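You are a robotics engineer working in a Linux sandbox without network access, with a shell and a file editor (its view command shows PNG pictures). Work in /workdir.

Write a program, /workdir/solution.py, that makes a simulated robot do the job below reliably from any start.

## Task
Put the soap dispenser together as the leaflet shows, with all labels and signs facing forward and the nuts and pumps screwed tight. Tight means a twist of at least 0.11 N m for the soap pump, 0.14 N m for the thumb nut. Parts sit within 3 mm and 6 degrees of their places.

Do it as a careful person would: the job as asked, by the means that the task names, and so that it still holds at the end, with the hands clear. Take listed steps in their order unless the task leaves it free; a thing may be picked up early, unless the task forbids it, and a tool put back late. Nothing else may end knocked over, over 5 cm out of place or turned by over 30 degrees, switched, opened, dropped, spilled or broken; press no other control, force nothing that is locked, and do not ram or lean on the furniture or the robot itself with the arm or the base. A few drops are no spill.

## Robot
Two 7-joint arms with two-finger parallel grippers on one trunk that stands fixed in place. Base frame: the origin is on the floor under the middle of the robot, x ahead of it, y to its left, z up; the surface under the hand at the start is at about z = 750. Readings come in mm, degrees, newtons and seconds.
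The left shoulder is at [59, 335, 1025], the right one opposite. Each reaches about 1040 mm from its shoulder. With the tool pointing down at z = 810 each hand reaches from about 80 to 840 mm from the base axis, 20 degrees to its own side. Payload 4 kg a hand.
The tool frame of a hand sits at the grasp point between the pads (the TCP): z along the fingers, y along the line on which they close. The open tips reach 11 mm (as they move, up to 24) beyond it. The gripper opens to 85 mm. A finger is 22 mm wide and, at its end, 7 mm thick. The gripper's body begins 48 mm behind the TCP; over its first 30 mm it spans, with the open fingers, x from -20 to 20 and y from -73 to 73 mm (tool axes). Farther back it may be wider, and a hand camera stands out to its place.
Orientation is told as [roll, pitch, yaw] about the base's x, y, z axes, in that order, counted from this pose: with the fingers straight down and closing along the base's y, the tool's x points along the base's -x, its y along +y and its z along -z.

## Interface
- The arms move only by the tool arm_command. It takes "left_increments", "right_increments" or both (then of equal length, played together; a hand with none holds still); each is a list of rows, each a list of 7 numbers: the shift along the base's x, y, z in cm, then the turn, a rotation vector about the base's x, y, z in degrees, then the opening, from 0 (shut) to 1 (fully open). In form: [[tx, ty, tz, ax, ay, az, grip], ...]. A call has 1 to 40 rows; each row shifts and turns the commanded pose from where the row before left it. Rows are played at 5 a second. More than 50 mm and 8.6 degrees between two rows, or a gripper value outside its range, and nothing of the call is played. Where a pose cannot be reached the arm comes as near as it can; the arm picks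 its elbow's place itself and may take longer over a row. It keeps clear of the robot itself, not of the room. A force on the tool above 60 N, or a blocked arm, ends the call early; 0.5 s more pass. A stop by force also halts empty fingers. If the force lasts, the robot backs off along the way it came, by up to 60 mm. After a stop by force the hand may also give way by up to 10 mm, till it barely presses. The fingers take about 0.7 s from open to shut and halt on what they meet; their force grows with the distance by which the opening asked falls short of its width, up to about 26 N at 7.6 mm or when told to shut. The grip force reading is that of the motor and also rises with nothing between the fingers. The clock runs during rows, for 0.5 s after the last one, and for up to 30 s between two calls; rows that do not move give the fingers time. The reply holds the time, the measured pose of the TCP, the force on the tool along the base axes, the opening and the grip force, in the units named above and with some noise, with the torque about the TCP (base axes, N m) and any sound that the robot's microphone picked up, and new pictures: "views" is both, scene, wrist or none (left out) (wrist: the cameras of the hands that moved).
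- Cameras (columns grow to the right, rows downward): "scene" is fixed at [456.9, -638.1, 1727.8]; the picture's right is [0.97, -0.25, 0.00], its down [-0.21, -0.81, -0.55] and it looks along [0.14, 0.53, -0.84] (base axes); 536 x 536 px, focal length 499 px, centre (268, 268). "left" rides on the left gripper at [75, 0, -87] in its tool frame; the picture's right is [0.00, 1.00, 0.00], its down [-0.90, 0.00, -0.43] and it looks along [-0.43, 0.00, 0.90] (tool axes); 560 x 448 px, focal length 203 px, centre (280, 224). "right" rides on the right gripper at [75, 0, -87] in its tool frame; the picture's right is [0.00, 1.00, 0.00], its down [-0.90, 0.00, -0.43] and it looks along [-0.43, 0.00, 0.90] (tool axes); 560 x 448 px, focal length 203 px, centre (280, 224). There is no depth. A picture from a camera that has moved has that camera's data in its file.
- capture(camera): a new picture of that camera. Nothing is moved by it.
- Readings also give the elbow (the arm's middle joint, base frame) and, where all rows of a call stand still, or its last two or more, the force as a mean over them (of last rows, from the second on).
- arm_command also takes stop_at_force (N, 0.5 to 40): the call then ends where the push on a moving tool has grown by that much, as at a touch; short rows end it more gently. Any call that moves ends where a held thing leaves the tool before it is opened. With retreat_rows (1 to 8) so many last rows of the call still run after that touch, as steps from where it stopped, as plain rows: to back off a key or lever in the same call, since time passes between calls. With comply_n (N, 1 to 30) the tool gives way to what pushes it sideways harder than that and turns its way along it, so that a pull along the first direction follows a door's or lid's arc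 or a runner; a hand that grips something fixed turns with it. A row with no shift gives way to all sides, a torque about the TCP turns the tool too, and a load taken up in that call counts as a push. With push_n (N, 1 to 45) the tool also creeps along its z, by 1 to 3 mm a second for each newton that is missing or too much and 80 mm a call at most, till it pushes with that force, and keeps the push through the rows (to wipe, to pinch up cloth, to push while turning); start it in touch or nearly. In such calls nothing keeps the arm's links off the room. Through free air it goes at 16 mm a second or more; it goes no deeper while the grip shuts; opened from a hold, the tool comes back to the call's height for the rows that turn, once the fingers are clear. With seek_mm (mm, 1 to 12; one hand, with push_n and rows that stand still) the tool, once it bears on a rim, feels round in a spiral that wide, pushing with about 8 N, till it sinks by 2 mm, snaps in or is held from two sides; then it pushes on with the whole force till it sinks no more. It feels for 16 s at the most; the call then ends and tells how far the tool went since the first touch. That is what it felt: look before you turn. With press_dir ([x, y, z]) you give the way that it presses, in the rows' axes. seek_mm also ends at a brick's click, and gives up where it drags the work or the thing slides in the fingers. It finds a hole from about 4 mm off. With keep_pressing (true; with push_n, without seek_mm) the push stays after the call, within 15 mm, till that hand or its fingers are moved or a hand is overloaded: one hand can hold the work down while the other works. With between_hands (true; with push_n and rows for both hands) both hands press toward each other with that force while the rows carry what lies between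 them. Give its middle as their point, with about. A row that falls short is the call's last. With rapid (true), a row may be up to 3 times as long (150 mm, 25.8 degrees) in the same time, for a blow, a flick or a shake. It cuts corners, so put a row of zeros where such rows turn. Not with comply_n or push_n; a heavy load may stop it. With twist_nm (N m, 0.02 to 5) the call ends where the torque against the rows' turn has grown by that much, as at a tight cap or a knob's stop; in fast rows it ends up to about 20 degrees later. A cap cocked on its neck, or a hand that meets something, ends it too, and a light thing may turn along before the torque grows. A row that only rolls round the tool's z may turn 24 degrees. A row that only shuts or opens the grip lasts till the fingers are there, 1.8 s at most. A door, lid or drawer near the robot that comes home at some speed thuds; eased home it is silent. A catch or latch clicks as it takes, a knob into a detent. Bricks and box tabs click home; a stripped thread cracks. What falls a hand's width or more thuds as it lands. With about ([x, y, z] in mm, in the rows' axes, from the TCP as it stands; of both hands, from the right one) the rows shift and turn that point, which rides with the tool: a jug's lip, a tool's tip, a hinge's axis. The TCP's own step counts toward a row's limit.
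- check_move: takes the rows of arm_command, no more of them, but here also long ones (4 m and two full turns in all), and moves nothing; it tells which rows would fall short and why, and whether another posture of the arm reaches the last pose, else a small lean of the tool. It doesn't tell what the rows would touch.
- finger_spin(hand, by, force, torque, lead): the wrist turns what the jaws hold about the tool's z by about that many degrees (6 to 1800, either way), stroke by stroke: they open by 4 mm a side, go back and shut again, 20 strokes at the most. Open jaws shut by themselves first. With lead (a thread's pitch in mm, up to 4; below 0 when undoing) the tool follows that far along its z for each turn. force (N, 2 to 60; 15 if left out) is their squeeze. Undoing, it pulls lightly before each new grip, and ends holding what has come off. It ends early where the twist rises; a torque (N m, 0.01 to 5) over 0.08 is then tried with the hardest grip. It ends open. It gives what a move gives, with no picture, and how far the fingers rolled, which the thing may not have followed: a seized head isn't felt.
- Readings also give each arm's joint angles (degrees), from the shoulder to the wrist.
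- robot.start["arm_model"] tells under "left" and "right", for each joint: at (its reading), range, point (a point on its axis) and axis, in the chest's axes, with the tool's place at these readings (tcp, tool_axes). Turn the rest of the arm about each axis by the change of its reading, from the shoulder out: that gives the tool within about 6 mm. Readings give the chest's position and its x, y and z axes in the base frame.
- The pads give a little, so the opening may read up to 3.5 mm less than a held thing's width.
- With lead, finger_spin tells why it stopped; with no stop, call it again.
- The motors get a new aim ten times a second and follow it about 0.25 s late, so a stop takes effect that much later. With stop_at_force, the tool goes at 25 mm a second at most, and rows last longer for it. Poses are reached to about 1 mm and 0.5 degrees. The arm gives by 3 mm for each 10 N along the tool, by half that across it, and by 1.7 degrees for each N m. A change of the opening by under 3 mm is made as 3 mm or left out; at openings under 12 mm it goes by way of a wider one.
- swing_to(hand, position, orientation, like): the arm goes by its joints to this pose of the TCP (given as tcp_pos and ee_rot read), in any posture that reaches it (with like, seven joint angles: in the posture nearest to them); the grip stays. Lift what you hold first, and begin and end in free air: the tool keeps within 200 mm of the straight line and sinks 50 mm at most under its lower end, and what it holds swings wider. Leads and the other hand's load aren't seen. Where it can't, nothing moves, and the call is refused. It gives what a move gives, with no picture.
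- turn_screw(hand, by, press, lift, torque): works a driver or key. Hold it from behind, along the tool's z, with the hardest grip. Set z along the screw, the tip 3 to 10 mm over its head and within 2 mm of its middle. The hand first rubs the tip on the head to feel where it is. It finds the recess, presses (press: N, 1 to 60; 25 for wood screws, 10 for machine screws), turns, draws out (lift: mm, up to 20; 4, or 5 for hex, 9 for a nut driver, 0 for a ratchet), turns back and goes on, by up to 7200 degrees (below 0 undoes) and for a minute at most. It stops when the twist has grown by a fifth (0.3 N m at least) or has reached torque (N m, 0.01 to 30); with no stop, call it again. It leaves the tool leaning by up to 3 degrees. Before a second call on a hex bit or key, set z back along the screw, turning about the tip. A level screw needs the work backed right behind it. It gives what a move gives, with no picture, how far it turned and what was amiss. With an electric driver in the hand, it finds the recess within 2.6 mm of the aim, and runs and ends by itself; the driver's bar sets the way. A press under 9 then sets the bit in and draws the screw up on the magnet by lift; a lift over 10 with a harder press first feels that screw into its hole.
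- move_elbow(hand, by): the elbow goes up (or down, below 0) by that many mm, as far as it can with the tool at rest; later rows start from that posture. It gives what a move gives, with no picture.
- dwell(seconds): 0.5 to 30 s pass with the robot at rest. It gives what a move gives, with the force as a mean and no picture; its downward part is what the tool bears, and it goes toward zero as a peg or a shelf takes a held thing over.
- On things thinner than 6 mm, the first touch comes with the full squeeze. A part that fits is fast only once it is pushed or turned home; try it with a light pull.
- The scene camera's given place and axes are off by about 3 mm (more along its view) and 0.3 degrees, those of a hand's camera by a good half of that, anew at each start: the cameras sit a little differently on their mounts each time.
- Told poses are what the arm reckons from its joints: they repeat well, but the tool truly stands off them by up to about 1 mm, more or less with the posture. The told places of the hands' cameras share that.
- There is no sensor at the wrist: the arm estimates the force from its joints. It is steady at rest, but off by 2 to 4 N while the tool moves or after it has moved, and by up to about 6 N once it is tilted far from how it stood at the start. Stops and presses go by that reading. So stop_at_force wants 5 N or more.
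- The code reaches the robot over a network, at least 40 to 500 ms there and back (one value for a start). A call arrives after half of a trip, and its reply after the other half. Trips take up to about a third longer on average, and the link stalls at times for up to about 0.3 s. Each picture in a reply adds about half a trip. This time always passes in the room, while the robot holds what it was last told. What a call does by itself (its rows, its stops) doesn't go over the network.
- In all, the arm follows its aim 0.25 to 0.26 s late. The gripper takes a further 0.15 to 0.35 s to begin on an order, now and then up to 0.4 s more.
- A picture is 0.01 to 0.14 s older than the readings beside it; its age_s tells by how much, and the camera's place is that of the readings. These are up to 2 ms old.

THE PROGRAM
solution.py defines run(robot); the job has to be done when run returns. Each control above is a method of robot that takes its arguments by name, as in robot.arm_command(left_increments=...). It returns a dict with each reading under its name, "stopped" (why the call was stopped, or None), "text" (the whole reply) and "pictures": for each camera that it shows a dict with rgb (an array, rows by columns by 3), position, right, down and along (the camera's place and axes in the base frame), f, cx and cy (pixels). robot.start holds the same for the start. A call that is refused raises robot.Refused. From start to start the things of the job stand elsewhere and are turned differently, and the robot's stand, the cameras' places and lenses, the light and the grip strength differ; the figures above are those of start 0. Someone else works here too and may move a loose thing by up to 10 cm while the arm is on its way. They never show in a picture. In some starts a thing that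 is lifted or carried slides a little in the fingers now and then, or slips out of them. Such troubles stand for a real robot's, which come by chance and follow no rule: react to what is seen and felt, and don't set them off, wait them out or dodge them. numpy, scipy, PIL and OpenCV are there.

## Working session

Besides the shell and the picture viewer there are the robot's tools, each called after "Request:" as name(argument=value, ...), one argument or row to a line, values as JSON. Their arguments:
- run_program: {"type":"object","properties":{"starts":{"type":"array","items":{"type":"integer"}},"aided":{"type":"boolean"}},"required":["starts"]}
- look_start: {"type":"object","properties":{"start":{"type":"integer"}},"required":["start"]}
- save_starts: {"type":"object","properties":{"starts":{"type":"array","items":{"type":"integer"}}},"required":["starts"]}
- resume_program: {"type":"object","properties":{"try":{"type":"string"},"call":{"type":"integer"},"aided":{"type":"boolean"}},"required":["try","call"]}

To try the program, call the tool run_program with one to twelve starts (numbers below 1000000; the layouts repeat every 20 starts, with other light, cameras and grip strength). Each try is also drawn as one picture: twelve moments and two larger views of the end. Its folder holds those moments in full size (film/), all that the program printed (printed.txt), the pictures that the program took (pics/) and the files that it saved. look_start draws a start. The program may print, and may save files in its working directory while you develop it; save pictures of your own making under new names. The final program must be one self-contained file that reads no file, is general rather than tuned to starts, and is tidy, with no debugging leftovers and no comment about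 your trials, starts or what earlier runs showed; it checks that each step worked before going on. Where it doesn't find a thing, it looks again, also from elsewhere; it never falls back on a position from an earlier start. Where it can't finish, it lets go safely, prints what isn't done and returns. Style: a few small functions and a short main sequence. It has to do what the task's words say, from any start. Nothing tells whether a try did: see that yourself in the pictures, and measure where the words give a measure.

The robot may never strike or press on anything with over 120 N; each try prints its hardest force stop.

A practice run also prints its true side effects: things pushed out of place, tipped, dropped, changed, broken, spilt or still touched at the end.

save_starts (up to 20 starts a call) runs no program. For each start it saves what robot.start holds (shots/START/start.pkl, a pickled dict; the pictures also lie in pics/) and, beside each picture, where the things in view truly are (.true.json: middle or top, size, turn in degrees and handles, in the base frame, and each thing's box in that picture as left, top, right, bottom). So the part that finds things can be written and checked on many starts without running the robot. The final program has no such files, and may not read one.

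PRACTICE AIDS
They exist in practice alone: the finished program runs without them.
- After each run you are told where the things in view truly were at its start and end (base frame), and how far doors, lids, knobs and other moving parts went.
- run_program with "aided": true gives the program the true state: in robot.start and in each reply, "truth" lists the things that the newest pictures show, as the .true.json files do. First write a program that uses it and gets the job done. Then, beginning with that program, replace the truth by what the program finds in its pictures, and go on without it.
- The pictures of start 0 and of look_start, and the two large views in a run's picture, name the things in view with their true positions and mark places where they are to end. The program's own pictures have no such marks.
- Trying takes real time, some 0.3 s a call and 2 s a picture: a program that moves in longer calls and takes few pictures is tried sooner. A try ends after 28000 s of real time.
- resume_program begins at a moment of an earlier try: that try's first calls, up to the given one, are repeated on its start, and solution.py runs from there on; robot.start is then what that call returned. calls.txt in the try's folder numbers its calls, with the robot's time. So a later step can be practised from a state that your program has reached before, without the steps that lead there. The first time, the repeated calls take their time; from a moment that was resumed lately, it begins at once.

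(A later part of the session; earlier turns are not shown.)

```bash
cd /workdir && cat dev/seg.sh dev/ed.py dev/rp.py dev/mkresume.py dev/reg.py tmp/c5.py tmp/c6.py tmp/d6.py
```

```text
#!/bin/bash
# seg.sh run from to
awk -F'[][ ]' -v a=$2 -v b=$3 '$2>=a && $2<=b' /workdir/runs/$1/debug.txt | sed 's/stopped in row \([0-9]*\) ([a-z]* hand): the force on the tool changed by as much as was asked; the commanded/touch row \1/; s/stopped in row \([0-9]*\) ([a-z]* hand): the torque grew by the amount asked; the commanded pose is now the mea[a-z]*/twist row \1/; s/arm_command //' | grep -v "unwind\|     ->" | cut -c1-${4:-190}
import glob
def sub(key,*pairs):
    p=glob.glob(f'/workdir/src/{key}_*.py')[0] if len(key)==1 else key; s=open(p).read()
    for a,b in zip(pairs[::2],pairs[1::2]):
        assert s.count(a)==1,(s.count(a),a)
        s=s.replace(a,b)
    open(p,'w').write(s)
def cut(key,a,b,new):
    p=glob.glob(f'/workdir/src/{key}_*.py')[0] if len(key)==1 else key; s=open(p).read()
    assert s.count(a)==1,(s.count(a),a)
    i=s.index(a); j=s.index(b,i+1) if b else len(s)
    open(p,'w').write(s[:i]+new+s[j:])
"""replay helpers: R=Run('018_start0'); R.view(n); R.bench(n)"""
import sys,pickle,types,glob,json
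sys.path.insert(0,'/workdir/dev')
from off import *
ns={}; source('abcdefgh',ns); globals().update({k:v for k,v in ns.items() if not k.startswith('__')})
_start=pickle.load(open('/workdir/data/20.pkl','rb'))[0][1]
class Run:
    def __init__(s,name):
        s.dir=f'/workdir/runs/{name}'; d=pickle.load(open(s.dir+'/looks.pkl','rb')); s.looks={l['n']:l for l in d['looks']}; s.calls=d['calls']
        F=sorted((f[:-4] for f in glob.glob(s.dir+'/pics/*.png')),key=lambda f:int(f.split('/')[-1].split('_')[0])); s.files=dict(zip(list(s.looks)[::-1],F[::-1]))
        s.b=Bench(types.SimpleNamespace(start=_start,Refused=KeyError)); s.t={t.name:t for t in s.b.things}
    def view(s,n,load=True,mount=None):
        l=s.looks[n]; f=s.files[n]; p=json.load(open(f+'.json')); p['rgb']=np.array(Image.open(f+'.png').convert('RGB'))
        last=[k for k in s.looks.values() if k['side']==l['side']][-1]
        a=types.SimpleNamespace(side=l['side'],tool=l['tool'],gap=l['gap'],mount=last['mount'] if mount is None else mount,white=last['white']); v=View(a,p); v.l=l
        if load and l['held']: v.load=[(s.t[l['held']].shape,l['poses'][l['held']])]
        return v
    def bench(s,n):
        l=s.looks[n]
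        for k,p in l['poses'].items(): s.t[k].pose=p
        for a in s.b.arms: a.part=s.t[l['held']] if l['held'] and a.side==l['side'] else None
        return s.b
    def draw(s,n,names=(),size=(700,560),focus=None,g=.8,pad=25,after=False):
        v=s.view(n,False); b=s.bench(n); P=[]
        if after:
            m=min([k for k in s.looks if k>n],default=n); b=s.bench(m)
        for k in names:
            t=s.t[k]; P.append(v.contour(t.shape,t.pose,b.others(t))[0])
        P=np.concatenate(P) if P else np.zeros((0,3))
        if focus is None:
            F=apply(v.camera,np.array([[-280,-224,v.focal],[280,224,v.focal]])); pad=0
        else: F=apply(s.t[focus].pose,s.t[focus].shape.cloud)
        return crop(v,F,size,pad,g,False,P if len(P) else None,str(n))
def P(T): return '%.1f,%.1f,%.1f y%.1f t%.1f' % (*T[:3, 3], np.degrees(np.arctan2(T[1, 0], T[0, 0])), np.degrees(np.arccos(np.clip(T[2, 2], -1, 1))))
"""mkresume.py run 'part name' : appends the state at the start of that part to solution.py and prints the call"""
import sys,pickle,base64
m=pickle.load(open(f'/workdir/runs/{sys.argv[1]}/looks.pkl','rb'))['marks']
n,st=[(n,s) for n,s in m.items() if s['name']==sys.argv[2]][0]
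open('/workdir/solution.py','a').write(f'''
import base64
_st = _pickle.loads(base64.b64decode({base64.b64encode(pickle.dumps(st))!r})); _S['n'] = {n}
_survey = Bench.survey
def _restore(b):
    Bench.survey = _survey; T = {{t.name: t for t in b.things}}
    for a, s in zip(b.arms, _st['arms']): vars(a).update(s)
    for t, s in zip(b.things, _st['things']): vars(t).update(s); t.base = T.get(s['base'])
    _S['skip'] = [p.name for p in b.parts][:[p.name for p in b.parts].index(_st['name'])]
    return True
Bench.survey = _restore
_persist = persist
def persist(b, name, *a): return name in _S.get('skip', ()) or _persist(b, name, *a)
''')
print('call',n)
"""offline regression: reg.py hold|find runs..."""
import sys,re; sys.path.insert(0,'/workdir/dev')
from rp import *
import rp
MID = {STAND: (0, 0, 67.5), BOTTLE: (0, 0, 67.5), PLATE: (0, 0, 4), NUT: (0, 0, 7), PUMP: (0, -7.5, -26), SIGN: (0, 0, 14), BOARD: (0, 0, 8), RACK: (0, 0, 59), LEAFLET: (0, 0, 133), REST: (0, 0, 10)}
def err(t,pose,truth):
    key='soap pump' if t.shape is PUMP else 'thumb nut' if t.shape is NUT else t.name
    c=apply(pose,MID[t.shape]); T=[u for u in truth if key in u['name']]
    if not T: return None
    u=min(T,key=lambda u:norm(c-u['centre'])); tilt=np.degrees(np.arccos(np.clip(pose[2,2],-1,1)))
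    y=wrap(np.degrees(np.arctan2(pose[1,0],pose[0,0]))-u['yaw']); y={NUT:0,PLATE:wrap(2*y)/2,SIGN:wrap(2*y)/2,BOTTLE:wrap(4*y)/4}.get(t.shape,y)*(u['tilt']<30)
    return np.r_[c-u['centre'],y,tilt-(min(u['tilt'],180-u['tilt']) if t.shape is PLATE else u['tilt'])]
def bad(e): return bool(e is not None and (norm(e[:2])>2.3 or abs(e[2])>2.5 or abs(e[3])>3.5 or abs(e[4])>3))
np.set_printoptions(precision=1,suppress=True,linewidth=200)
def holds(run,only=''):
    R=Run(run)
    for n,l in R.looks.items():
        if not l['held'] or only not in l['held']: continue
        t=R.t[l['held']]; v=R.view(n,False); t.pose=old=l['tool']@l['before']
        a=types.SimpleNamespace(part=t,tool=l['tool'],hold=l['before'],gap=l['gap']); Arm.check_hold(a,v)
        s=[fit(t.shape,p,[v],[],l['tool'],(0.2,0.2,0.2,.01,.01,.01))[0] for p in (old,t.pose)]; e0,e1=err(t,old,l['truth']),err(t,t.pose,l['truth'])
        if max(apart(old,t.pose))>.01 or bad(e1) or max(apart(l['hold'],l['before']))>.01: print(run[4:],n,t.name,'n%d'%len(v.contour(t.shape,old,[])[0]),'%.2f %.2f'%tuple(s),e0,e1,'BAD'*bad(e1),flush=True)
def episodes(run):
    R=Run(run); N=list(R.looks); picked=set(); seen=set()
    for line in open(R.dir+'/debug.txt'):
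        if m:=re.match(r'\[(\d+) \d+s\]  picked (.*) [lr] -?\d',line): picked.add(m[2])
        if m:=re.match(r'\[(\d+) \d+s\]   find (.*) (\d+) v',line):
            n,name,k=int(m[1]),m[2],int(m[3]); i=N.index(n) if n in N else None
            if i is None or i<12 or not R.t[name].loose or R.looks[n]['poses'][name] is None or (n,name) in seen: continue
            seen.add((n,name)); L=N[i-k+1:i+1]; b=R.bench(n); t=R.t[name]; t.pose=R.looks[L[0]]['poses'][name]; t.origin=t.pose if name in picked else None
            if t.pose is not None: yield R,b,t,L
def finds(run,only='',top=1300):
    tot=nb=0
    for R,b,t,L in episodes(run):
        if only not in t.name or L[-1]>top: continue
        V=[R.view(n) for n in L]; q,p=judge(t,t.pose,V,b.others(t)); truth=sum((R.looks[n]['truth'] for n in L),[]); e0,e=err(t,t.pose,truth),err(t,p,truth); tot+=1
        if bad(e) or q<.5: nb+=1; print(run[4:],L[-1],t.name,len(L),'v q%.2f'%q,e0,e,'BAD'*bad(e),flush=True)
    print(run,nb,'of',tot)
if __name__=='__main__':
    for r in sys.argv[3:]: dict(hold=holds,find=finds)[sys.argv[1]](r,sys.argv[2])
import pickle,re,sys,numpy as np
np.set_printoptions(precision=1,suppress=True,linewidth=200)
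for run in sys.argv[1:]:
    c={n:(side,r) for n,name,side,r in pickle.load(open(f'/workdir/runs/{run}/looks.pkl','rb'))['calls']}
    for m in list(re.finditer(r'\[(\d+) \d+s\]  clinch',open(f'/workdir/runs/{run}/debug.txt').read()))[:4]:
        n=int(m[1]); side=c[n+1][0]; g=lambda k,f:np.array(c[n+k][1][side+'_'+f])
        p=g(3,'tcp_pos')
        print(run,n,side,p,'press',g(4,'tcp_pos')-p,g(4,'ft_force'),'turn',g(5,'tcp_pos')-p,g(5,'ft_force'),g(5,'ft_torque')[2],'rise',g(6,'tcp_pos')-p,'grip',g(3,'grip_force'),g(5,'grip_force'))
import pickle,re,sys,numpy as np
for run in sys.argv[1:]:
    L=pickle.load(open(f'/workdir/runs/{run}/looks.pkl','rb'))['looks']; H={}
    for l in L:
        for t in l['truth']:
            if 'nut' in t['name'] and 881<t['centre'][2]<891 and not (l['held'] and 'nut' in l['held']):
                k=next((k for k in H if np.hypot(*(np.subtract(k,t['centre'][:2])))<20),tuple(t['centre'][:2])); h=H.setdefault(k,[])
                if not h or h[-1][1:]!=(t['centre'][2],t['yaw']): h.append((l['n'],t['centre'][2],t['yaw']))
    for k,h in H.items(): print(run,' '.join('%d:z%d y%d'%x for x in h[:7]),'=> past %d'%((h[0][2]-h[-1][2])%360))
import sys; sys.path.insert(0,'/workdir/dev')
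from reg import *
ims=[]
for run,lo,hi in (('041_start20',218,224),('041_start13',524,529),('041_start13',655,661),('041_start13',850,859)):
    R=Run(run); N=[n for n in R.looks if lo<=n<=hi][:3]
    for n in N:
        v=R.view(n); b=R.bench(n); t=R.t['left thumb nut']; truth=[u for u in R.looks[n]['truth'] if 'nut' in u['name']]
        at=b.stand.pose@t.place; u=min(truth,key=lambda u:norm(at[:3,3]-u['centre'])); t.pose=lifted(at,u['centre'][2]-7-at[2,3])
        P_=v.contour(t.shape,t.pose,b.others(t))[0]
        ims.append(crop(v,apply(t.pose,t.shape.cloud),(270,270),10,1,False,P_,'%s %d z%d t%d'%(run[-2:],n,u['centre'][2],u['tilt'])))
mont(ims,5)
```

```bash
cd /workdir && grep -n "def screw" -A32 tmp/src_v3/h_job.py | head -90; ls runs/034_start5; cat dev/exp5.py
```

```text
100:def screw(bench, part):
101-    """Turns a part down its thread stroke by stroke, and on until the fingers slip on it."""
102-    angle, yaw = max(part.angle_left(), 0), part.offset()[1][2]
103-    _, arm, grip = best((-abs(arm.posture(part.pose @ grip.pose)[0]) / 300 - arm.strain(arm.rolled(part.pose[:3, 3], 0)), arm, grip)
104-                        for arm, grip in product(bench.arms, part.grips) if not grip.cost)
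105-    position = approach(bench, arm, part, grip, bench.stand)[:3, 3]
106-    position[2] = apply(bench.stand.pose @ part.place, grip.pose[:3, 3])[2] + 1
107-    part.stop, angle = yaw - angle, angle + part.excess
108-    part.pose = bench.stand.pose @ part.place @ spin(part.stop)
109-    while angle > 0:
110-        grasp(arm, upright(position, attitude(arm.aim)[5]), grip)
111-        stroke = min(angle, max(arm.posture(arm.tool)[0] + part.sweep / 2, 10))
112-        roll(arm, stroke, part.lead)
113-        arm.set_fingers(grip.opening)
114-        if (angle := angle - stroke) > 0:
115-            arm.follow([lifted(arm.aim, part.overhang)])
116-            roll(arm, -part.sweep)
117-    let_go(arm, grip.opening)
118-    if part.press:
119-        clinch(arm, apply(part.pose, part.shape.corners[:, 2].max() * UP), part.press)
120-    part.tightened = True
121-
122-
123-def advance(bench, part):
124-    """Looks how far a part has got and does the next thing for it. Tells whether it was finished already."""
125-    bench.locate(part)
126-    if not (part.tightened or part.in_place()):
127-        arm, grip, target = bench.plan(part)
128-        pick(bench, arm, part, grip)
129-        put(bench, arm, part, grip, target)
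130-    elif part.thread and not (part.tightened and abs(part.angle_left()) < part.doubt):
131-        screw(bench, part)
132-    else:
calls.txt
debug.txt
film
film.png
looks.pkl
pics
printed.txt
solution.py


def run(robot):
    robot = _Robot(robot); b = Bench(robot); arm = b.arms[1]; part = b.parts[7]; grip = part.grips[1]
    def show(tag):
        arm.play([STILL], views="wrist")
        T = [(t['centre'][2], t['yaw']) for t in arm.reply['truth'] if ('soap pump' in t['name']) and norm(np.subtract(t['centre'][:2], (465, -34))) < 20]
        print(tag, '%.1f' % arm.tool[2, 3], T, end=' | '); return T[0][1]
    goal = frame((464.9, -34.4, 887.6)) @ spin(-87) @ grip.pose
    arm.set_fingers(grip.opening); arm.travel(goal)
    high = goal[:3, 3]; low = high - 5 * UP
    def align(yaw):
        arm.follow([lifted(arm.aim, 55 + low[2] - arm.aim[2, 3])])
        now = arm.posture(arm.tool)[0]; turn = wrap(attitude(arm.aim)[5] - (yaw - 90))
        roll(arm, now - wrap(2 * (now - turn)) / 2)
    def strokes(angle, sign):
        while angle > 0:
            grasp(arm, upright(low, attitude(arm.aim)[5]), grip)
            stroke = min(angle, max(sign * arm.posture(arm.tool)[0] + 90, 10)); roll(arm, sign * stroke, 3); arm.set_fingers(grip.opening); angle -= stroke
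            arm.follow([lifted(arm.aim, 55)])
            if sign > 0: show('%d' % stroke)
            if angle > 0: roll(arm, -180 * sign)
    for lift, push in ((0, 0), (4, 0), (4, 12), (30, 0), (4, 0), (30, 0)):
        print('\nTRIAL', lift, push)
        yaw = show('start'); align(yaw)
        if lift:
            grasp(arm, upright(high, attitude(arm.aim)[5]), grip)
            arm.play([np.r_[2.0 * UP, 0, 0, 0]] + [STILL] * 4); print('F', arm.reply['right_ft_force'][2], end=' ')
            print(arm.follow([lifted(arm.aim, lift - 2)], 2.5, stop_at_force=12), end=' '); yaw = show('up')
            roll(arm, wrap(yaw + 81)); arm.lower(upright(high - 7 * UP, attitude(arm.aim)[5]), 2.5)
            if arm.tool[2, 3] > high[2] + 4:
                print('feel', end=' '); arm.feel(); arm.lower(lifted(arm.aim, -7), 2.5)
            if push:
                arm.play([STILL] * 5, push_n=push); arm.set_fingers(grip.opening); arm.play([np.r_[10 * UP, 0, 0, 0]] * 3 + [STILL])
            let_go(arm, grip.opening); align(show('set'))
        strokes(755, 1); align(show('tight'))
        strokes(745, -1); show('undone')
```

```bash
cd /workdir && dev/seg.sh 041_start6 36 135 210
```

```text
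[36 124s]  look l 593.6,98.0,974.8 lean 0,0 yaw 148 roll -9/-4
[36 124s]   find shampoo refill 3 v True q 0.68/0.68 n1 536.8,195.2,772.9 y4.8 t90.0 ERR [-0.6 -0.1 -1.1] y-173 T90 0.2s
[36 124s]   orient shampoo refill False 68/0 69/0 68/-7 68/0 536.8,195.2,773.0 y4.8 t90.0 ERR [-0.6 -0.1 -1. ] y-173 T90
[39 130s]  look l 550.9,70.0,922.9 lean 0,-0 yaw 98 roll -48/-48
[39 130s]   find shampoo refill 4 v True q 0.72/0.72 n1 536.8,195.2,773.0 y4.8 t90.0 ERR [-0.6 -0.1 -1. ] y-173 T90 0.2s
[39 130s]   orient shampoo refill False 72/0 72/0 72/-8 72/0 536.8,195.2,773.0 y4.8 t90.0 ERR [-0.6 -0.1 -1. ] y-173 T90
[43 142s]  look l 599.4,147.2,843.1 lean 0,-0 yaw -162 roll 29/43
[43 142s]   find shampoo refill 5 v True q 0.73/0.73 n1 536.8,195.2,773.1 y4.8 t90.0 ERR [-0.6 -0.  -0.9] y-173 T90 0.3s
[43 142s]   orient shampoo refill True 73/0 73/7 74/-8 73/0 536.8,195.2,773.1 y-27.1 t90.0 ERR [-0.6 -0.  -0.9] y155 T90
[43 142s] IN_PLACE shampoo refill False [-171.   -98.8   11.1] [-97.7 -45.2 -97.7]
[43 142s] IN_PLACE shampoo refill False [-171.   -98.8   11.1] [-97.7 -45.2 -97.7]
[43 142s] IN_PLACE shampoo refill False [-171.   -98.8   11.1] [-97.7 -45.2 -97.7]
[43 142s] PLAN shampoo refill left grip [16.5  0.  90.   0.  90.  -0. ] to refill board 75.0,0.0,8.0 y-135.0 t0.0 rolls -51 150 1.6s
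[47 153s]  look l 543.0,105.8,968.8 lean -0,-0 yaw 95 roll -55/-54
[47 153s]   find shampoo refill 1 v True q 0.72/0.72 n1 536.7,195.1,774.3 y47.9 t90.0 ERR [-0.7 -0.1  0.3] y-130 T90 0.1s
[50 162s]  look l 544.0,105.4,831.0 lean -0,0 yaw 95 roll -54/-53
[50 162s]   find shampoo refill 2 v True q 0.75/0.75 n1 537.1,195.3,773.6 y-22.4 t90.0 ERR [-0.4  0.  -0.4] y160 T90 0.2s
[53 169s]  picked shampoo refill l 544.0,105.5,817.7 lean -0,-0 yaw 95 roll -53/-52 gap 48.0
[56 176s]  look l 493.3,256.8,1039.5 lean -63,-64 yaw 135 roll -175/177 held ERR [-0.1 -0.8 -0.1] y-0 T0
[58 178s]    > l  left hand out of reach, approached as far as the arm can: row 3 (row 3: joint 4, 6, 7 at its end (1 is at the shoulder); short by 6.0 mm and 0.0 degrees) [495.3, 256.4, 1036.3] F [-2.3, 3.0, -
[58 178s] TROUBLE something is in the way @ look_from<home_in<put<advance<persist<assemble<run
[61 193s]    > l touch row 6 p [545.3, 105.3, 788.9] F [-0.9, -0.2, -1.0] [-0.04, -0.19, 0.06] gap 48.0
[61 193s]  let go l 545.3,105.3,788.9 lean -0,-0 yaw 95 roll -99/-52 -241.7,-81.8,23.8 y-102.6 t90.0
[68 209s]  look l 556.4,187.1,974.2 lean -0,0 yaw -102 roll 84/100
[70 216s]  look l 494.4,92.1,974.2 lean 0,0 yaw 38 roll -99/-106
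[70 216s]   find shampoo refill 2 v True q 0.71/0.71 n1 536.8,195.3,772.7 y-63.3 t90.0 ERR [ 0.5  0.  -1.3] y125 T90 0.2s
[70 216s]   orient shampoo refill False 71/0 71/-6 70/0 71/0 536.8,195.3,772.7 y-62.5 t90.0 ERR [ 0.5  0.  -1.3] y126 T90
[72 221s]  look l 592.7,96.1,975.1 lean -0,0 yaw 148 roll -7/-4
[72 221s]   find shampoo refill 3 v True q 0.68/0.68 n1 536.8,195.2,772.9 y-67.8 t90.0 ERR [ 0.3 -0.1 -1.1] y120 T90 0.2s
[72 221s]   orient shampoo refill False 68/0 68/-7 67/0 68/0 536.8,195.2,772.9 y-67.4 t90.0 ERR [ 0.3 -0.1 -1.1] y121 T90
[75 228s]  look l 551.1,69.5,921.8 lean -0,-0 yaw 98 roll -46/-48
[75 228s]   find shampoo refill 4 v True q 0.71/0.71 n1 536.8,195.1,772.9 y-64.3 t90.0 ERR [ 0.3 -0.1 -1.1] y124 T90 0.2s
[75 228s]   orient shampoo refill False 71/0 71/-8 71/0 72/0 536.8,195.1,772.9 y-63.1 t90.0 ERR [ 0.3 -0.1 -1.1] y125 T90
[79 240s]  look l 600.4,146.6,843.8 lean -0,0 yaw -162 roll 32/43
[79 240s]   find shampoo refill 5 v True q 0.73/0.73 n1 536.8,195.1,773.1 y-47.4 t90.0 ERR [ 0.3 -0.1 -0.9] y141 T90 0.3s
[79 240s]   orient shampoo refill True 73/7 73/-9 73/0 73/0 536.8,195.1,773.1 y-48.5 t90.0 ERR [ 0.3 -0.1 -0.9] y140 T90
[79 240s] IN_PLACE shampoo refill False [-171.   -98.8   11.1] [-97.8 -45.2 -97.8]
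[79 240s] IN_PLACE shampoo refill False [-171.   -98.8   11.1] [-97.8 -45.2 -97.8]
[79 240s] IN_PLACE shampoo refill False [-171.   -98.8   11.1] [-97.8 -45.2 -97.8]
[79 240s] PLAN shampoo refill left grip [16.5  0.  90.   0.  90.  -0. ] to refill board 75.0,0.0,8.0 y-135.0 t0.0 rolls -52 150 1.4s
[83 250s]  look l 543.4,105.5,968.8 lean 0,-0 yaw 95 roll -53/-54
[83 250s]   find shampoo refill 1 v True q 0.70/0.70 n1 536.4,194.8,773.7 y85.1 t90.0 ERR [ 0.1 -0.5 -0.3] y-87 T90 0.1s
[86 259s]  look l 543.8,104.8,831.3 lean -0,0 yaw 95 roll -51/-53
[86 259s]   find shampoo refill 2 v True q 0.73/0.73 n1 536.9,195.2,773.6 y58.9 t90.0 ERR [ 0.3 -0.1 -0.4] y-113 T90 0.1s
[89 266s]  picked shampoo refill l 544.8,105.3,817.8 lean 0,0 yaw 95 roll -50/-52 gap 48.0
[92 273s]  look l 493.7,257.3,1040.2 lean -64,-63 yaw 135 roll -175/178 held ERR [ 0.3 -0.4 -0.1] y-0 T0
[94 276s]    > l  left hand out of reach, approached as far as the arm can: row 4 (row 4: joint 6, 7 at its end (1 is at the shoulder); short by 6.0 mm and 0.0 degrees) [494.6, 256.7, 1033.7] F [-3.3, 2.9, -0.5
[94 276s] TROUBLE something is in the way @ look_from<home_in<put<advance<persist<assemble<run
[98 291s]    > l touch row 6 p [544.3, 105.1, 789.8] F [-2.0, 1.2, 0.0] [-0.2, -0.28, -0.05] gap 48.0
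[98 291s]  let go l 544.3,105.1,789.8 lean 0,0 yaw 95 roll -100/-51 -241.2,-83.2,23.2 y-85.2 t89.9
[105 307s]  look l 554.0,187.0,975.6 lean -0,-0 yaw -102 roll 84/100
[107 314s]  look l 494.1,91.2,975.8 lean 0,0 yaw 38 roll -99/-107
[107 314s]   find shampoo refill 2 v True q 0.70/0.70 n1 536.4,195.6,772.8 y-58.1 t90.0 ERR [ 0.1 -0.7 -1.2] y130 T90 0.2s
[107 314s]   orient shampoo refill False 70/0 71/-6 71/0 71/0 536.4,195.6,772.8 y-54.0 t90.0 ERR [ 0.1 -0.7 -1.2] y134 T90
[109 319s]  look l 593.0,96.0,975.5 lean -0,0 yaw 148 roll -7/-4
[109 319s]   find shampoo refill 3 v True q 0.68/0.68 n1 536.5,195.6,773.0 y-66.7 t90.0 ERR [ 0.1 -0.7 -1. ] y121 T90 0.2s
[109 319s]   orient shampoo refill False 68/0 68/-7 68/0 68/0 536.5,195.6,773.0 y-66.9 t90.0 ERR [ 0.1 -0.7 -1. ] y121 T90
[112 326s]  look l 550.5,68.9,922.8 lean 0,-0 yaw 98 roll -46/-48
[112 326s]   find shampoo refill 4 v True q 0.72/0.72 n1 536.5,195.6,772.9 y-45.9 t90.0 ERR [ 0.1 -0.7 -1.1] y142 T90 0.2s
[112 326s]   orient shampoo refill False 72/0 72/-8 72/0 72/0 536.5,195.6,772.9 y-45.9 t90.0 ERR [ 0.1 -0.7 -1.1] y142 T90
[116 338s]  look l 599.9,147.0,843.1 lean -0,-0 yaw -163 roll 32/43
[116 338s]   find shampoo refill 5 v True q 0.74/0.74 n1 536.5,195.6,773.0 y-34.0 t90.0 ERR [ 0.1 -0.7 -1. ] y154 T90 0.3s
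[116 338s]   orient shampoo refill True 74/7 73/-8 73/0 74/0 536.5,195.6,773.0 y-34.4 t90.0 ERR [ 0.1 -0.7 -1. ] y154 T90
[116 338s] IN_PLACE shampoo refill False [-171.1  -99.2   11. ] [-97.8 -45.2 -97.8]
[116 338s] IN_PLACE shampoo refill False [-171.1  -99.2   11. ] [-97.8 -45.2 -97.8]
[116 338s] IN_PLACE shampoo refill False [-171.1  -99.2   11. ] [-97.8 -45.2 -97.8]
[116 338s] PLAN shampoo refill left grip [16.5  0.  90.   0.  90.  -0. ] to refill board 75.0,0.0,8.0 y-135.0 t0.0 rolls -52 150 1.4s
[120 348s]  look l 544.1,105.3,968.2 lean 0,-0 yaw 95 roll -53/-54
[120 348s]   find shampoo refill 1 v True q 0.71/0.71 n1 536.6,195.0,773.9 y76.4 t90.0 ERR [ 0.3 -1.3 -0.1] y-96 T90 0.1s
[123 357s]  look l 543.4,105.0,833.1 lean 0,-0 yaw 95 roll -50/-52
[123 357s]   find shampoo refill 2 v True q 0.72/0.72 n1 536.5,195.9,773.6 y73.4 t90.0 ERR [ 0.  -0.4 -0.4] y-99 T90 0.1s
[126 364s]  picked shampoo refill l 544.0,105.8,819.8 lean 0,0 yaw 95 roll -50/-52 gap 48.0
[128 369s]    > l stopped in row 11 (left hand): the held thing left the tool; the commanded pose is now the measured  heard: thud [503.5, 224.9, 1051.8] F [-3.4, 1.7, 1.5] [-0.02, -0.23, -0.13] gap 30.7
[128 369s] TROUBLE it slipped out of the fingers @ read<play<follow<travel<look_from<home_in<put<advance
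[128 369s] ===== done shampoo refill False
[128 369s] ===== conditioner refill
[128 369s]  let go l 503.5,224.9,1051.8 lean -50,-50 yaw 126 roll -161/-161 None
[132 378s]  look l 526.5,454.7,975.5 lean -0,0 yaw -72 roll 84/100
[134 385s]  look l 523.6,342.4,974.9 lean 0,0 yaw 68 roll -100/-106
[134 385s]   find refill board 2 v True q 0.72/0.72 n1 504.6,319.8,750.0 y-90.1 t0.0 ERR [-0.4 -0.2 -0. ] y-0 T0 0.1s
[134 385s]   find conditioner refill 2 v True q 0.73/0.73 n1 545.0,398.1,757.4 y84.5 t0.0 ERR [ 0.   0.1 -0.1] y180 T0 0.2s
[134 385s]   orient conditioner refill False 73/0 73/-2 73/0 73/-3 545.0,398.1,757.4 y84.3 t0.0 ERR [ 0.   0.1 -0.1] y179 T0
```

```bash
cd /workdir && dev/seg.sh 041_start12 373 392 260; echo; dev/seg.sh 041_start6 455 490 220; echo; grep -n "no room" -B12 -A22 runs/041_start10/debug.txt | grep -v "unwind\|   ->" | cut -c1-200
```

```text
[373 931s]  look r 293.3,-133.5,974.6 lean 0,0 yaw -27 roll 115/103
[373 931s]   find stand 2 v True q 0.65/0.65 n1 361.1,-35.6,750.0 y90.9 t0.0 ERR [ 1.1 -0.6  0.5] y-0 T0 0.1s
[373 931s]   find left thumb nut 2 v True q 0.88/0.88 n1 347.0,-160.8,876.0 y91.1 t0.0 ERR [0.  0.2 0. ] y-126 T0 0.1s
[373 931s]   orient left thumb nut True 88/0 88/0 80/-0 64/0 66/-5 62/-6 59/-6 54/0 50/-3 64/-6 65/-6 66/-5 58/0 58/0 59/0 347.0,-160.8,876.0 y91.3 t0.0 ERR [0.  0.2 0. ] y-126 T0
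[373 931s] IN_PLACE left thumb nut True [0. 0. 0.] [ 0.  -0.   0.4]
[373 931s] FINAL left thumb nut True [0. 0. 0.] [ 0.  -0.   0.4] ERR [0.  0.2 0. ] y-126 T0
[373 931s] ===== done left thumb nut True
[373 931s] ===== right thumb nut
[375 938s]  look r 342.6,-308.9,974.5 lean 0,0 yaw 160 roll -22/-33
[377 943s]  look r 229.5,-308.3,974.4 lean 0,-0 yaw 20 roll -175/-178
[377 943s]   find right thumb nut 2 v True q 0.81/0.81 n1 279.6,-288.6,760.6 y85.2 t90.0 ERR [ 1.6 -0.2 -0.4] y179 T86 0.1s
[377 943s]   orient right thumb nut False 81/-1 68/0 63/-3 63/0 57/0 75/-0 80/-1 54/-1 61/-0 65/0 59/0 69/0 77/0 61/0 62/0 279.7,-288.6,760.9 y84.8 t90.0 ERR [ 1.7 -0.2 -0.1] y179 T86
[379 952s]  look r 287.6,-228.1,973.1 lean -0,0 yaw -90 roll 59/56
[379 952s]   find right thumb nut 3 v True q 0.81/0.81 n1 279.7,-288.5,760.9 y84.2 t90.0 ERR [ 1.6 -0.2 -0.1] y178 T86 0.1s
[379 952s]   orient right thumb nut False 82/-1 65/0 65/-1 51/-2 61/-2 77/-0 80/-1 60/-0 60/0 59/0 60/0 76/0 80/0 55/0 64/1 279.7,-288.5,760.9 y84.1 t90.0 ERR [ 1.6 -0.2 -0.1] y178 T86
[381 963s]    > r  right hand out of reach, approached as far as the arm can: row 31 (row 31: joint 4 at its end (1 is at the shoulder); short by 6.0 mm and 0.0 degrees) [241.2, -249.0, 836.9] F [1.4, 0.7, -0.2] [-0.07, 0.11, -0.02] gap 85.1
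[381 963s] TROUBLE something is in the way @ look_from<inspect<locate<advance<persist<assemble<run
[386 977s]  look r 341.7,-314.9,976.2 lean 0,-0 yaw 155 roll -28/-38
[388 982s]  look r 228.0,-304.2,975.2 lean -0,-0 yaw 15 roll -158/175
[388 982s]   find right thumb nut 2 v True q 0.79/0.79 n1 279.5,-288.8,761.1 y83.8 t90.0 ERR [ 1.5 -0.5  0.1] y178 T86 0.1s
[388 982s]   orient right thumb nut False 80/-1 69/0 61/-8 58/0 59/0 74/-1 79/-1 54/0 56/0 61/0 63/-0 67/-1 79/1 59/0 62/0 291.8,-289.7,760.8 y-92.1 t90.0 ERR [-0.2 -0.5 -0.2] y2 T86
[392 1006s]  look r 291.7,-229.4,974.7 lean 0,-0 yaw -95 roll 61/52
[392 1006s]   find right thumb nut 3 v True q 0.79/0.79 n1 291.8,-290.0,759.6 y-96.2 t82.3 ERR [-0.1 -0.3 -0.5] y-2 T86 0.1s
[392 1006s]   orient right thumb nut False 80/0 59/0 60/-8 55/0 58/-0 77/-1 81/-1 60/0 55/0 60/0 60/-0 75/0 79/0 59/0 61/-0 291.7,-290.1,759.6 y-97.1 t81.6 ERR [-0.1 -0.2 -0.4] y-3 T86

[456 1200s]  look l 474.3,10.2,975.7 lean 0,-0 yaw 32 roll -105/-104
[456 1200s]   find stand 2 v True q 0.64/0.64 n1 426.5,-34.8,750.0 y-135.1 t0.0 ERR [-0.5  0.2  0.5] y-0 T0 0.1s
[456 1200s]   find left thumb nut 2 v True q 0.62/0.62 n1 526.3,42.3,875.5 y-134.9 t0.0 ERR [ 0.3 -0.7 -0.5] y153 T0 0.1s
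[456 1200s]   orient left thumb nut True 62/0 61/0 53/-9 43/-6 38/-3 38/0 43/-5 51/-6 40/-6 36/0 43/0 45/0 45/0 54/-5 46/-6 526.3,42.3,875.4 y-134.7 t0.0 ERR [ 0.3 -0.7 -0.6] y153 T0
[456 1200s] IN_PLACE left thumb nut True [-0.  -0.  -0.6] [-0.  -0.   0.4]
[456 1200s] FINAL left thumb nut True [-0.  -0.  -0.6] [-0.  -0.   0.4] ERR [ 0.3 -0.7 -0.6] y153 T0
[456 1200s] ===== done left thumb nut True
[456 1200s] ===== right thumb nut
[460 1212s]  look r 601.0,-389.2,975.0 lean -0,0 yaw 79 roll -82/-101
[462 1219s]  look r 583.8,-277.5,975.6 lean 0,-0 yaw -61 roll 102/107
[462 1219s]   find right thumb nut 2 v True q 0.82/0.82 n1 613.7,-330.4,749.4 y-0.4 t0.0 ERR [-0.3  0.6 -0.6] y-27 T0 0.1s
[462 1219s]   orient right thumb nut True 82/0 82/0 78/-6 70/-1 63/-2 64/0 58/0 53/0 64/-2 66/-2 64/0 56/0 64/0 61/0 60/0 613.7,-330.4,749.5 y-0.5 t0.0 ERR [-0.3  0.6 -0.5] y-27 T0
[462 1219s] IN_PLACE right thumb nut False [ -48.7  325.4 -126.5] [  0.    0.  134.6]
[462 1219s] IN_PLACE right thumb nut False [ -48.7  325.4 -126.5] [  0.    0.  134.6]
[462 1219s] PLAN right thumb nut right grip [   6.4    2.3   28.8  -10.3   28.2 -160. ] to stand 125.0,16.0,132.5 y90.0 t0.0 rolls 12 -39 1.5s
[465 1228s]  look r 616.7,-327.9,975.4 lean -10,21 yaw -160 roll 18/14
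[465 1228s]   find right thumb nut 1 v True q 0.75/0.75 n1 613.5,-330.5,749.7 y-0.5 t0.0 ERR [-0.5  0.5 -0.3] y-28 T0 0.1s
[469 1239s]  look r 619.8,-328.7,804.1 lean -10,28 yaw -160 roll 16/13
[469 1239s]   find right thumb nut 2 v False q 0.34/0.35 n9 613.5,-330.5,749.7 y-0.5 t0.0 ERR [-47.5  46.5  -0.3] y-29 T0 0.7s
[469 1239s] TROUBLE the right thumb nut is not where it was @ home_in<approach<pick<advance<persist<assemble
[472 1246s]  look r 602.5,-388.6,975.9 lean 0,0 yaw 79 roll -84/-101
[474 1253s]  look r 585.9,-276.7,975.7 lean -0,0 yaw -61 roll 102/107
[474 1253s]   find right thumb nut 2 v True q 0.00/0.89 n9 660.2,-376.3,749.5 y-0.1 t0.0 ERR [-0.8  0.7 -0.5] y-28 T0 0.7s
[474 1253s]   orient right thumb nut True 90/0 89/0 84/-2 64/-2 68/-3 68/-3 64/0 54/-0 69/-1 67/0 68/0 65/0 68/0 69/0 64/0 660.3,-376.3,749.5 y-0.3 t0.0 ERR [-0.7  0.7 -0.5] y-28 T0
[474 1253s] IN_PLACE right thumb nut False [ -49.2  390.8 -126.6] [  0.    0.  134.8]
[474 1253s] IN_PLACE right thumb nut False [ -49.2  390.8 -126.6] [  0.    0.  134.8]
[474 1253s] PLAN right thumb nut right grip [  0.   -0.   26.8   0.    0.  180. ] to stand 125.0,16.0,132.5 y180.0 t0.0 rolls -3 0 1.2s
[477 1263s]  look r 661.3,-374.6,973.1 lean 0,0 yaw 180 roll 5/-1
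[477 1263s]   find right thumb nut 1 v True q 0.84/0.84 n1 660.2,-376.4,749.5 y-0.1 t0.0 ERR [-0.8  0.6 -0.5] y-28 T0 0.1s
[480 1273s]  look r 660.3,-376.5,801.8 lean -0,-0 yaw 180 roll 6/-3
[480 1273s]   find right thumb nut 2 v True q 0.84/0.84 n1 660.3,-376.4,749.8 y-0.3 t0.0 ERR [-0.7  0.6 -0.2] y-28 T0 0.1s
[483 1278s]  picked right thumb nut r 660.4,-376.4,784.3 lean 0,0 yaw 180 roll 6/-2 gap 21.6
[486 1283s]  look r 349.0,-134.8,977.8 lean -0,-0 yaw -135 roll 7/1 HOLD change [-0.5  0.  -0.7] [-0.  -0.2 -0. ] held ERR [-1.3 -0.2 -2. ] y-26 T0
[486 1283s]   find stand 1 v True q 0.83/0.83 n1 425.5,-34.2,750.0 y-135.0 t0.0 ERR [-1.5  0.9  0.5] y-0 T0 0.1s
[489 1288s]  look r 348.6,-133.1,922.9 lean 0,-0 yaw -135 roll 5/1 held ERR [-1.7 -0.4 -1.9] y-27 T0
[489 1288s]   find stand 2 v True q 0.81/0.81 n1 425.3,-34.3,750.0 y-135.0 t0.0 ERR [-1.7  0.7  0.5] y-0 T0 0.1s
[489 1288s]  insert goal 348.6,-133.6,909.3 aim err [0.  0.2 0.5] [ 0.1 -0.1  0. ]
[490 1291s]    > r touch row 11 [348.3, -133.9, 907.3] F [-2.4, -0.4, 0.5] [-0.04, -0.51, 0.14] gap 21.6
[490 1291s]  inserted True [-0.3 -0.3 -2. ] [ 0.1 -0.1  0. ]
[490 1291s]  let go r 348.3,-133.9,907.3 lean 0,-0 yaw -135 roll 5/0 125.3,16.0,130.5 y-180.0 t0.2

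283-[227 724s]   find left thumb nut 4 v True q 0.62/0.62 n1 509.0,-286.6,754.0 y2.1 t0.0 ERR [-1.  -1.6 -1. ] y-177 T27 0.2s
284-[227 724s]   orient left thumb nut False 63/0 63/0 60/-7 54/-7 57/-4 53/0 55/0 51/0 58/0 54/0 56/-4 48/-3 50/5 49/-1 53/-7 509.0,-286.6,753.9 y1.9 t0.0 ERR [-1.  -1.6 -1.1] y-177 T27
285-[231 740s]  look r 451.8,-270.0,891.8 lean -0,0 yaw -16 roll 135/145
286-[231 740s]   find pump board 5 v True q 0.72/0.72 n1 454.4,-405.0,750.0 y-90.1 t0.0 ERR [-0.6  0.  -0. ] y-0 T0 0.2s
287-[231 740s]   find left thumb nut 5 v True q 0.62/0.62 n1 509.7,-288.1,755.1 y2.2 t20.1 ERR [-0.5 -0.7 -0.4] y-177 T27 0.2s
288-[231 740s]   orient left thumb nut False 66/0 64/0 58/-3 54/-7 57/-5 52/-3 54/5 53/-2 53/0 54/0 57/-4 50/-5 53/5 50/-4 51/-7 509.7,-288.4,755.2 y1.5 t24.7 ERR [-0.3 -0.5 -0.4] y-177 T27
289-[235 758s]  look r 567.3,-268.2,834.7 lean -0,0 yaw -161 roll 10/3
290-[235 758s]   find pump board 6 v True q 0.72/0.72 n1 454.5,-405.1,750.0 y-90.1 t0.0 ERR [-0.5 -0.1 -0. ] y-0 T0 0.2s
291-[235 758s]   find left thumb nut 6 v True q 0.68/0.68 n1 509.6,-288.6,755.3 y1.7 t26.1 ERR [-0.3 -0.5 -0.4] y-177 T27 0.2s
292-[235 758s]   orient left thumb nut False 68/0 66/0 57/-7 52/-7 55/-5 53/-4 55/0 54/-2 53/0 54/0 56/-4 49/7 54/7 50/-6 47/-8 516.4,-285.6,760.7 y-88.0 t90.0 ERR [-0.6 -0.9 -1.3] y93 T27
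293-[235 758s] IN_PLACE left thumb nut False [ 316.3  109.5 -115.3] [90.   0.6  0.6]
294-[235 758s] IN_PLACE left thumb nut False [ 316.3  109.5 -115.3] [90.   0.6  0.6]
295:[235 758s] TROUBLE there is no room to take it @ plan<advance<persist<assemble<run<run
296-[238 768s]  look r 472.4,-240.2,974.6 lean -0,0 yaw -50 roll 106/109
297-[240 773s]  look r 566.8,-265.4,974.6 lean 0,-0 yaw -161 roll 11/5
298-[240 773s]   find pump board 2 v True q 0.74/0.74 n1 454.6,-404.7,750.0 y-90.1 t0.0 ERR [-0.4  0.3 -0. ] y-0 T0 0.1s
299-[240 773s]   find left thumb nut 2 v True q 0.52/0.63 n9 509.6,-285.8,755.5 y0.4 t0.0 ERR [-0.4 -0.8  0.5] y-179 T27 0.9s
300-[240 773s]   orient left thumb nut False 67/0 66/0 59/-0 57/0 61/-2 61/1 59/0 61/0 61/0 57/0 61/0 62/0 52/0 59/2 58/0 509.5,-285.9,754.5 y0.8 t0.0 ERR [-0.5 -0.9 -0.5] y-178 T27
301-[243 786s]  look r 530.7,-229.7,830.4 lean 0,0 yaw -111 roll 48/48
302-[243 786s]   find pump board 3 v True q 0.74/0.74 n1 454.6,-404.5,750.0 y-90.2 t0.0 ERR [-0.4  0.5 -0. ] y-0 T0 0.1s
303-[243 786s]   find left thumb nut 3 v True q 0.61/0.61 n1 509.1,-286.1,754.3 y0.6 t0.0 ERR [-0.9 -1.1 -0.7] y-178 T27 0.1s
304-[243 786s]   orient left thumb nut False 61/0 63/0 58/-3 52/-7 49/-0 46/0 47/0 53/0 62/0 54/0 59/0 56/0 50/0 46/3 54/-6 509.2,-286.1,754.2 y-0.1 t0.0 ERR [-0.8 -1.1 -0.8] y-179 T27
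305-[247 798s]  look r 560.8,-316.6,917.9 lean -0,0 yaw 149 roll -27/-40
306-[247 798s]   find pump board 4 v True q 0.71/0.71 n1 454.4,-404.6,750.0 y-90.2 t0.0 ERR [-0.6  0.4 -0. ] y-0 T0 0.1s
307-[247 798s]   find left thumb nut 4 v True q 0.63/0.63 n1 509.1,-286.2,754.1 y-0.3 t0.0 ERR [-0.9 -1.2 -0.9] y-179 T27 0.1s
308-[247 798s]   orient left thumb nut False 64/0 64/0 58/-0 53/-7 59/-4 51/-2 50/0 54/0 63/0 56/0 62/-2 57/-4 48/-0 47/2 54/-6 509.1,-286.2,754.1 y-0.1 t0.0 ERR [-0.9 -1.2 -0.9] y-179 T27
309-[251 813s]  look r 451.1,-269.6,889.2 lean 0,-0 yaw -15 roll 136/145
310-[251 813s]   find pump board 5 v True q 0.71/0.71 n1 454.4,-404.8,750.0 y-90.2 t0.0 ERR [-0.6  0.2 -0. ] y-0 T0 0.1s
311-[251 813s]   find left thumb nut 5 v True q 0.64/0.64 n1 509.7,-288.2,755.2 y0.6 t20.9 ERR [-0.5 -0.7 -0.3] y-178 T27 0.1s
312-[251 813s]   orient left thumb nut True 68/0 67/0 58/-3 51/-7 52/-6 51/-4 52/3 53/-3 60/0 55/0 60/-3 57/-4 51/-0 47/5 53/-5 509.7,-288.5,755.4 y0.8 t25.4 ERR [-0.3 -0.5 -0.3] y-178 T27
313-[251 813s] IN_PLACE left thumb nut False [ 319.1  102.8 -120.6] [-19.8 -19.9  87.9]
314-[251 813s] IN_PLACE left thumb nut False [ 319.1  102.8 -120.6] [-19.8 -19.9  87.9]
315-[251 813s] PLAN left thumb nut right grip [   0.     0.    26.8   -0.     0.  -100. ] to pump board 70.0,-60.0,8.0 y-45.3 t0.0 rolls 27 -51 2.0s
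316-[255 825s]  look r 510.3,-276.7,977.5 lean -25,-0 yaw -99 roll 45/44
317-[255 825s]   find left thumb nut 1 v True q 0.69/0.69 n1 509.6,-288.3,755.5 y0.9 t26.4 ERR [-0.4 -0.2 -0.3] y-178 T27 0.1s
```

```bash
cd /workdir && python3 tmp/c5.py 041_start6 041_start10 041_start12 041_start13 041_start17 | cut -c1-200; grep -h " clinch" runs/041_start{6,10,12,13,17}/debug.txt | head -14; python3 tmp/c6.py 041_start6 041_start10 041_start12 041_start13 041_start17 | cut -c1-200
```

```text
041_start6 443 left [525.9  42.  916.1] press [ 0.2  0.2 -1.9] [-7.6  3.4 27.1] turn [-4.  -5.3 -1.7] [-13.   -2.6  26.9] 0.21 rise [ 0.2  0.6 22.2] grip 27.7 23.8
041_start6 573 left [ 349.8 -134.3  915.6] press [ 0.1 -0.1 -1.2] [-4.9  6.5 25.4] turn [-6.3 -4.8 -1.1] [-11.3   2.8  24.9] 0.14 rise [-0.2  0.4 21.6] grip 25.1 24.1
041_start10 379 left [401.8  28.6 915.9] press [ 0.1 -0.3 -0.5] [-5.   2.5 25.7] turn [-1.8 -2.  -0.8] [-6.7  3.2 25.8] 0.24 rise [-0.1 -0.5 25.9] grip 28.6 25.6
041_start10 529 right [ 405.8 -221.3  915.6] press [ 0.1  0.3 -1.4] [-6.  -1.6 26.2] turn [-0.8 -3.6 -1.4] [-3.5 -7.8 23.6] -0.03 rise [-0.2  0.2 28.1] grip 28.7 25.8
041_start12 358 left [ 346.3 -161.2  915.8] press [ 0.1 -0.2 -1.9] [-4.9  6.7 25.9] turn [-7.  -3.3 -1.8] [-12.3   2.7  25.6] 0.25 rise [-0.2  0.4 21.3] grip 33.7 31.8
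041_start12 521 right [344.6  89.5 915.7] press [ 0.1  0.3 -1.5] [-3.5 -7.9 26.6] turn [ 4.3 -3.  -1.3] [ 3.3 -9.1 25.2] 0.19 rise [-0.2 -0.2 24.3] grip 30.5 31.8
041_start13 644 left [569.7 102.  915.7] press [ 0.3 -0.1 -1.1] [-7.   2.6 25.7] turn [-2.1 -5.9 -1.9] [-9.8 -3.1 25.8] -0.17 rise [ 0.5  0.  20.4] grip 31.7 33.8
041_start13 716 left [572.1 103.5 915.7] press [ 0.5 -0.1 -1.4] [-7.9  2.1 26.3] turn [-2.  -6.4 -1.9] [-8.7 -4.9 25.9] -0.11 rise [-0.1  0.3 20. ] grip 35.0 33.9
041_start13 832 right [ 576.5 -146.9  915.5] press [ 0.5  0.2 -0.9] [-4.3 -3.7 27. ] turn [ 2.  -5.7 -0.7] [-6.3 -7.1 27.5] 0.26 rise [ 0.2 -0.5 22.8] grip 33.2 33.8
041_start13 920 left [572.4 104.  915.6] press [ 0.4  0.1 -1.1] [-6.6  3.  26.3] turn [-1.7 -6.7 -1.5] [-9.4 -3.3 26.4] -0.02 rise [ 0.4  0.3 21. ] grip 33.4 33.9
041_start17 304 right [285.4 101.3 915.5] press [ 0.1  0.4 -1. ] [-1.8 -3.6 25.2] turn [ 4.7 -2.3 -1. ] [ 2.8 -9.2 26. ] 0.18 rise [-0.1  0.2 24.9] grip 21.3 19.4
041_start17 426 right [ 408.9 -116.8  915.5] press [-0.2  0.  -1. ] [-3.4 -3.1 27.7] turn [ 1.4 -2.7 -1. ] [-1.1 -8.1 25.6] 0.23 rise [-0.4 -0.8 27. ] grip 23.5 19.0
[443 1171s]  clinch [526.   42.2 889.4]
[573 1468s]  clinch [ 349.5 -134.3  889.4]
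[379 1146s]  clinch [401.4  28.5 889.4]
[529 1540s]  clinch [ 405.3 -221.4  889.4]
[358 898s]  clinch [ 346.1 -161.1  889.4]
[521 1301s]  clinch [344.1  90.  889.4]
[644 1895s]  clinch [570.  102.  889.4]
[716 2070s]  clinch [572.3 103.8 889.4]
[832 2351s]  clinch [ 577.  -146.8  889.4]
[920 2567s]  clinch [572.8 103.5 889.4]
[988 2730s]  clinch [572.5 103.9 889.4]
[1051 2884s]  clinch [572.2 104.2 889.4]
[1125 3070s]  clinch [573.2 104.3 889.4]
[1194 3237s]  clinch [574.1 104.  889.4]
041_start6 365:z889 y81 454:z883 y72 => past 9
041_start6 495:z889 y71 586:z883 y63 => past 8
041_start10 297:z889 y134 390:z883 y119 => past 15
041_start10 455:z889 y-65 540:z883 y-79 => past 14
041_start12 276:z889 y-131 371:z883 y-143 => past 12
041_start12 445:z889 y-113 534:z883 y-125 => past 12
041_start13 357:z889 y-136 523:z889 y81 655:z883 y65 729:z883 y61 843:z883 y62 931:z883 y59 999:z883 y56 => past 170
041_start13 752:z889 y169 843:z883 y156 1235:z883 y157 1249:z883 y158 1263:z883 y159 1319:z883 y160 => past 9
041_start17 222:z889 y-163 317:z883 y-174 => past 11
041_start17 350:z889 y-160 437:z883 y-172 => past 12
```

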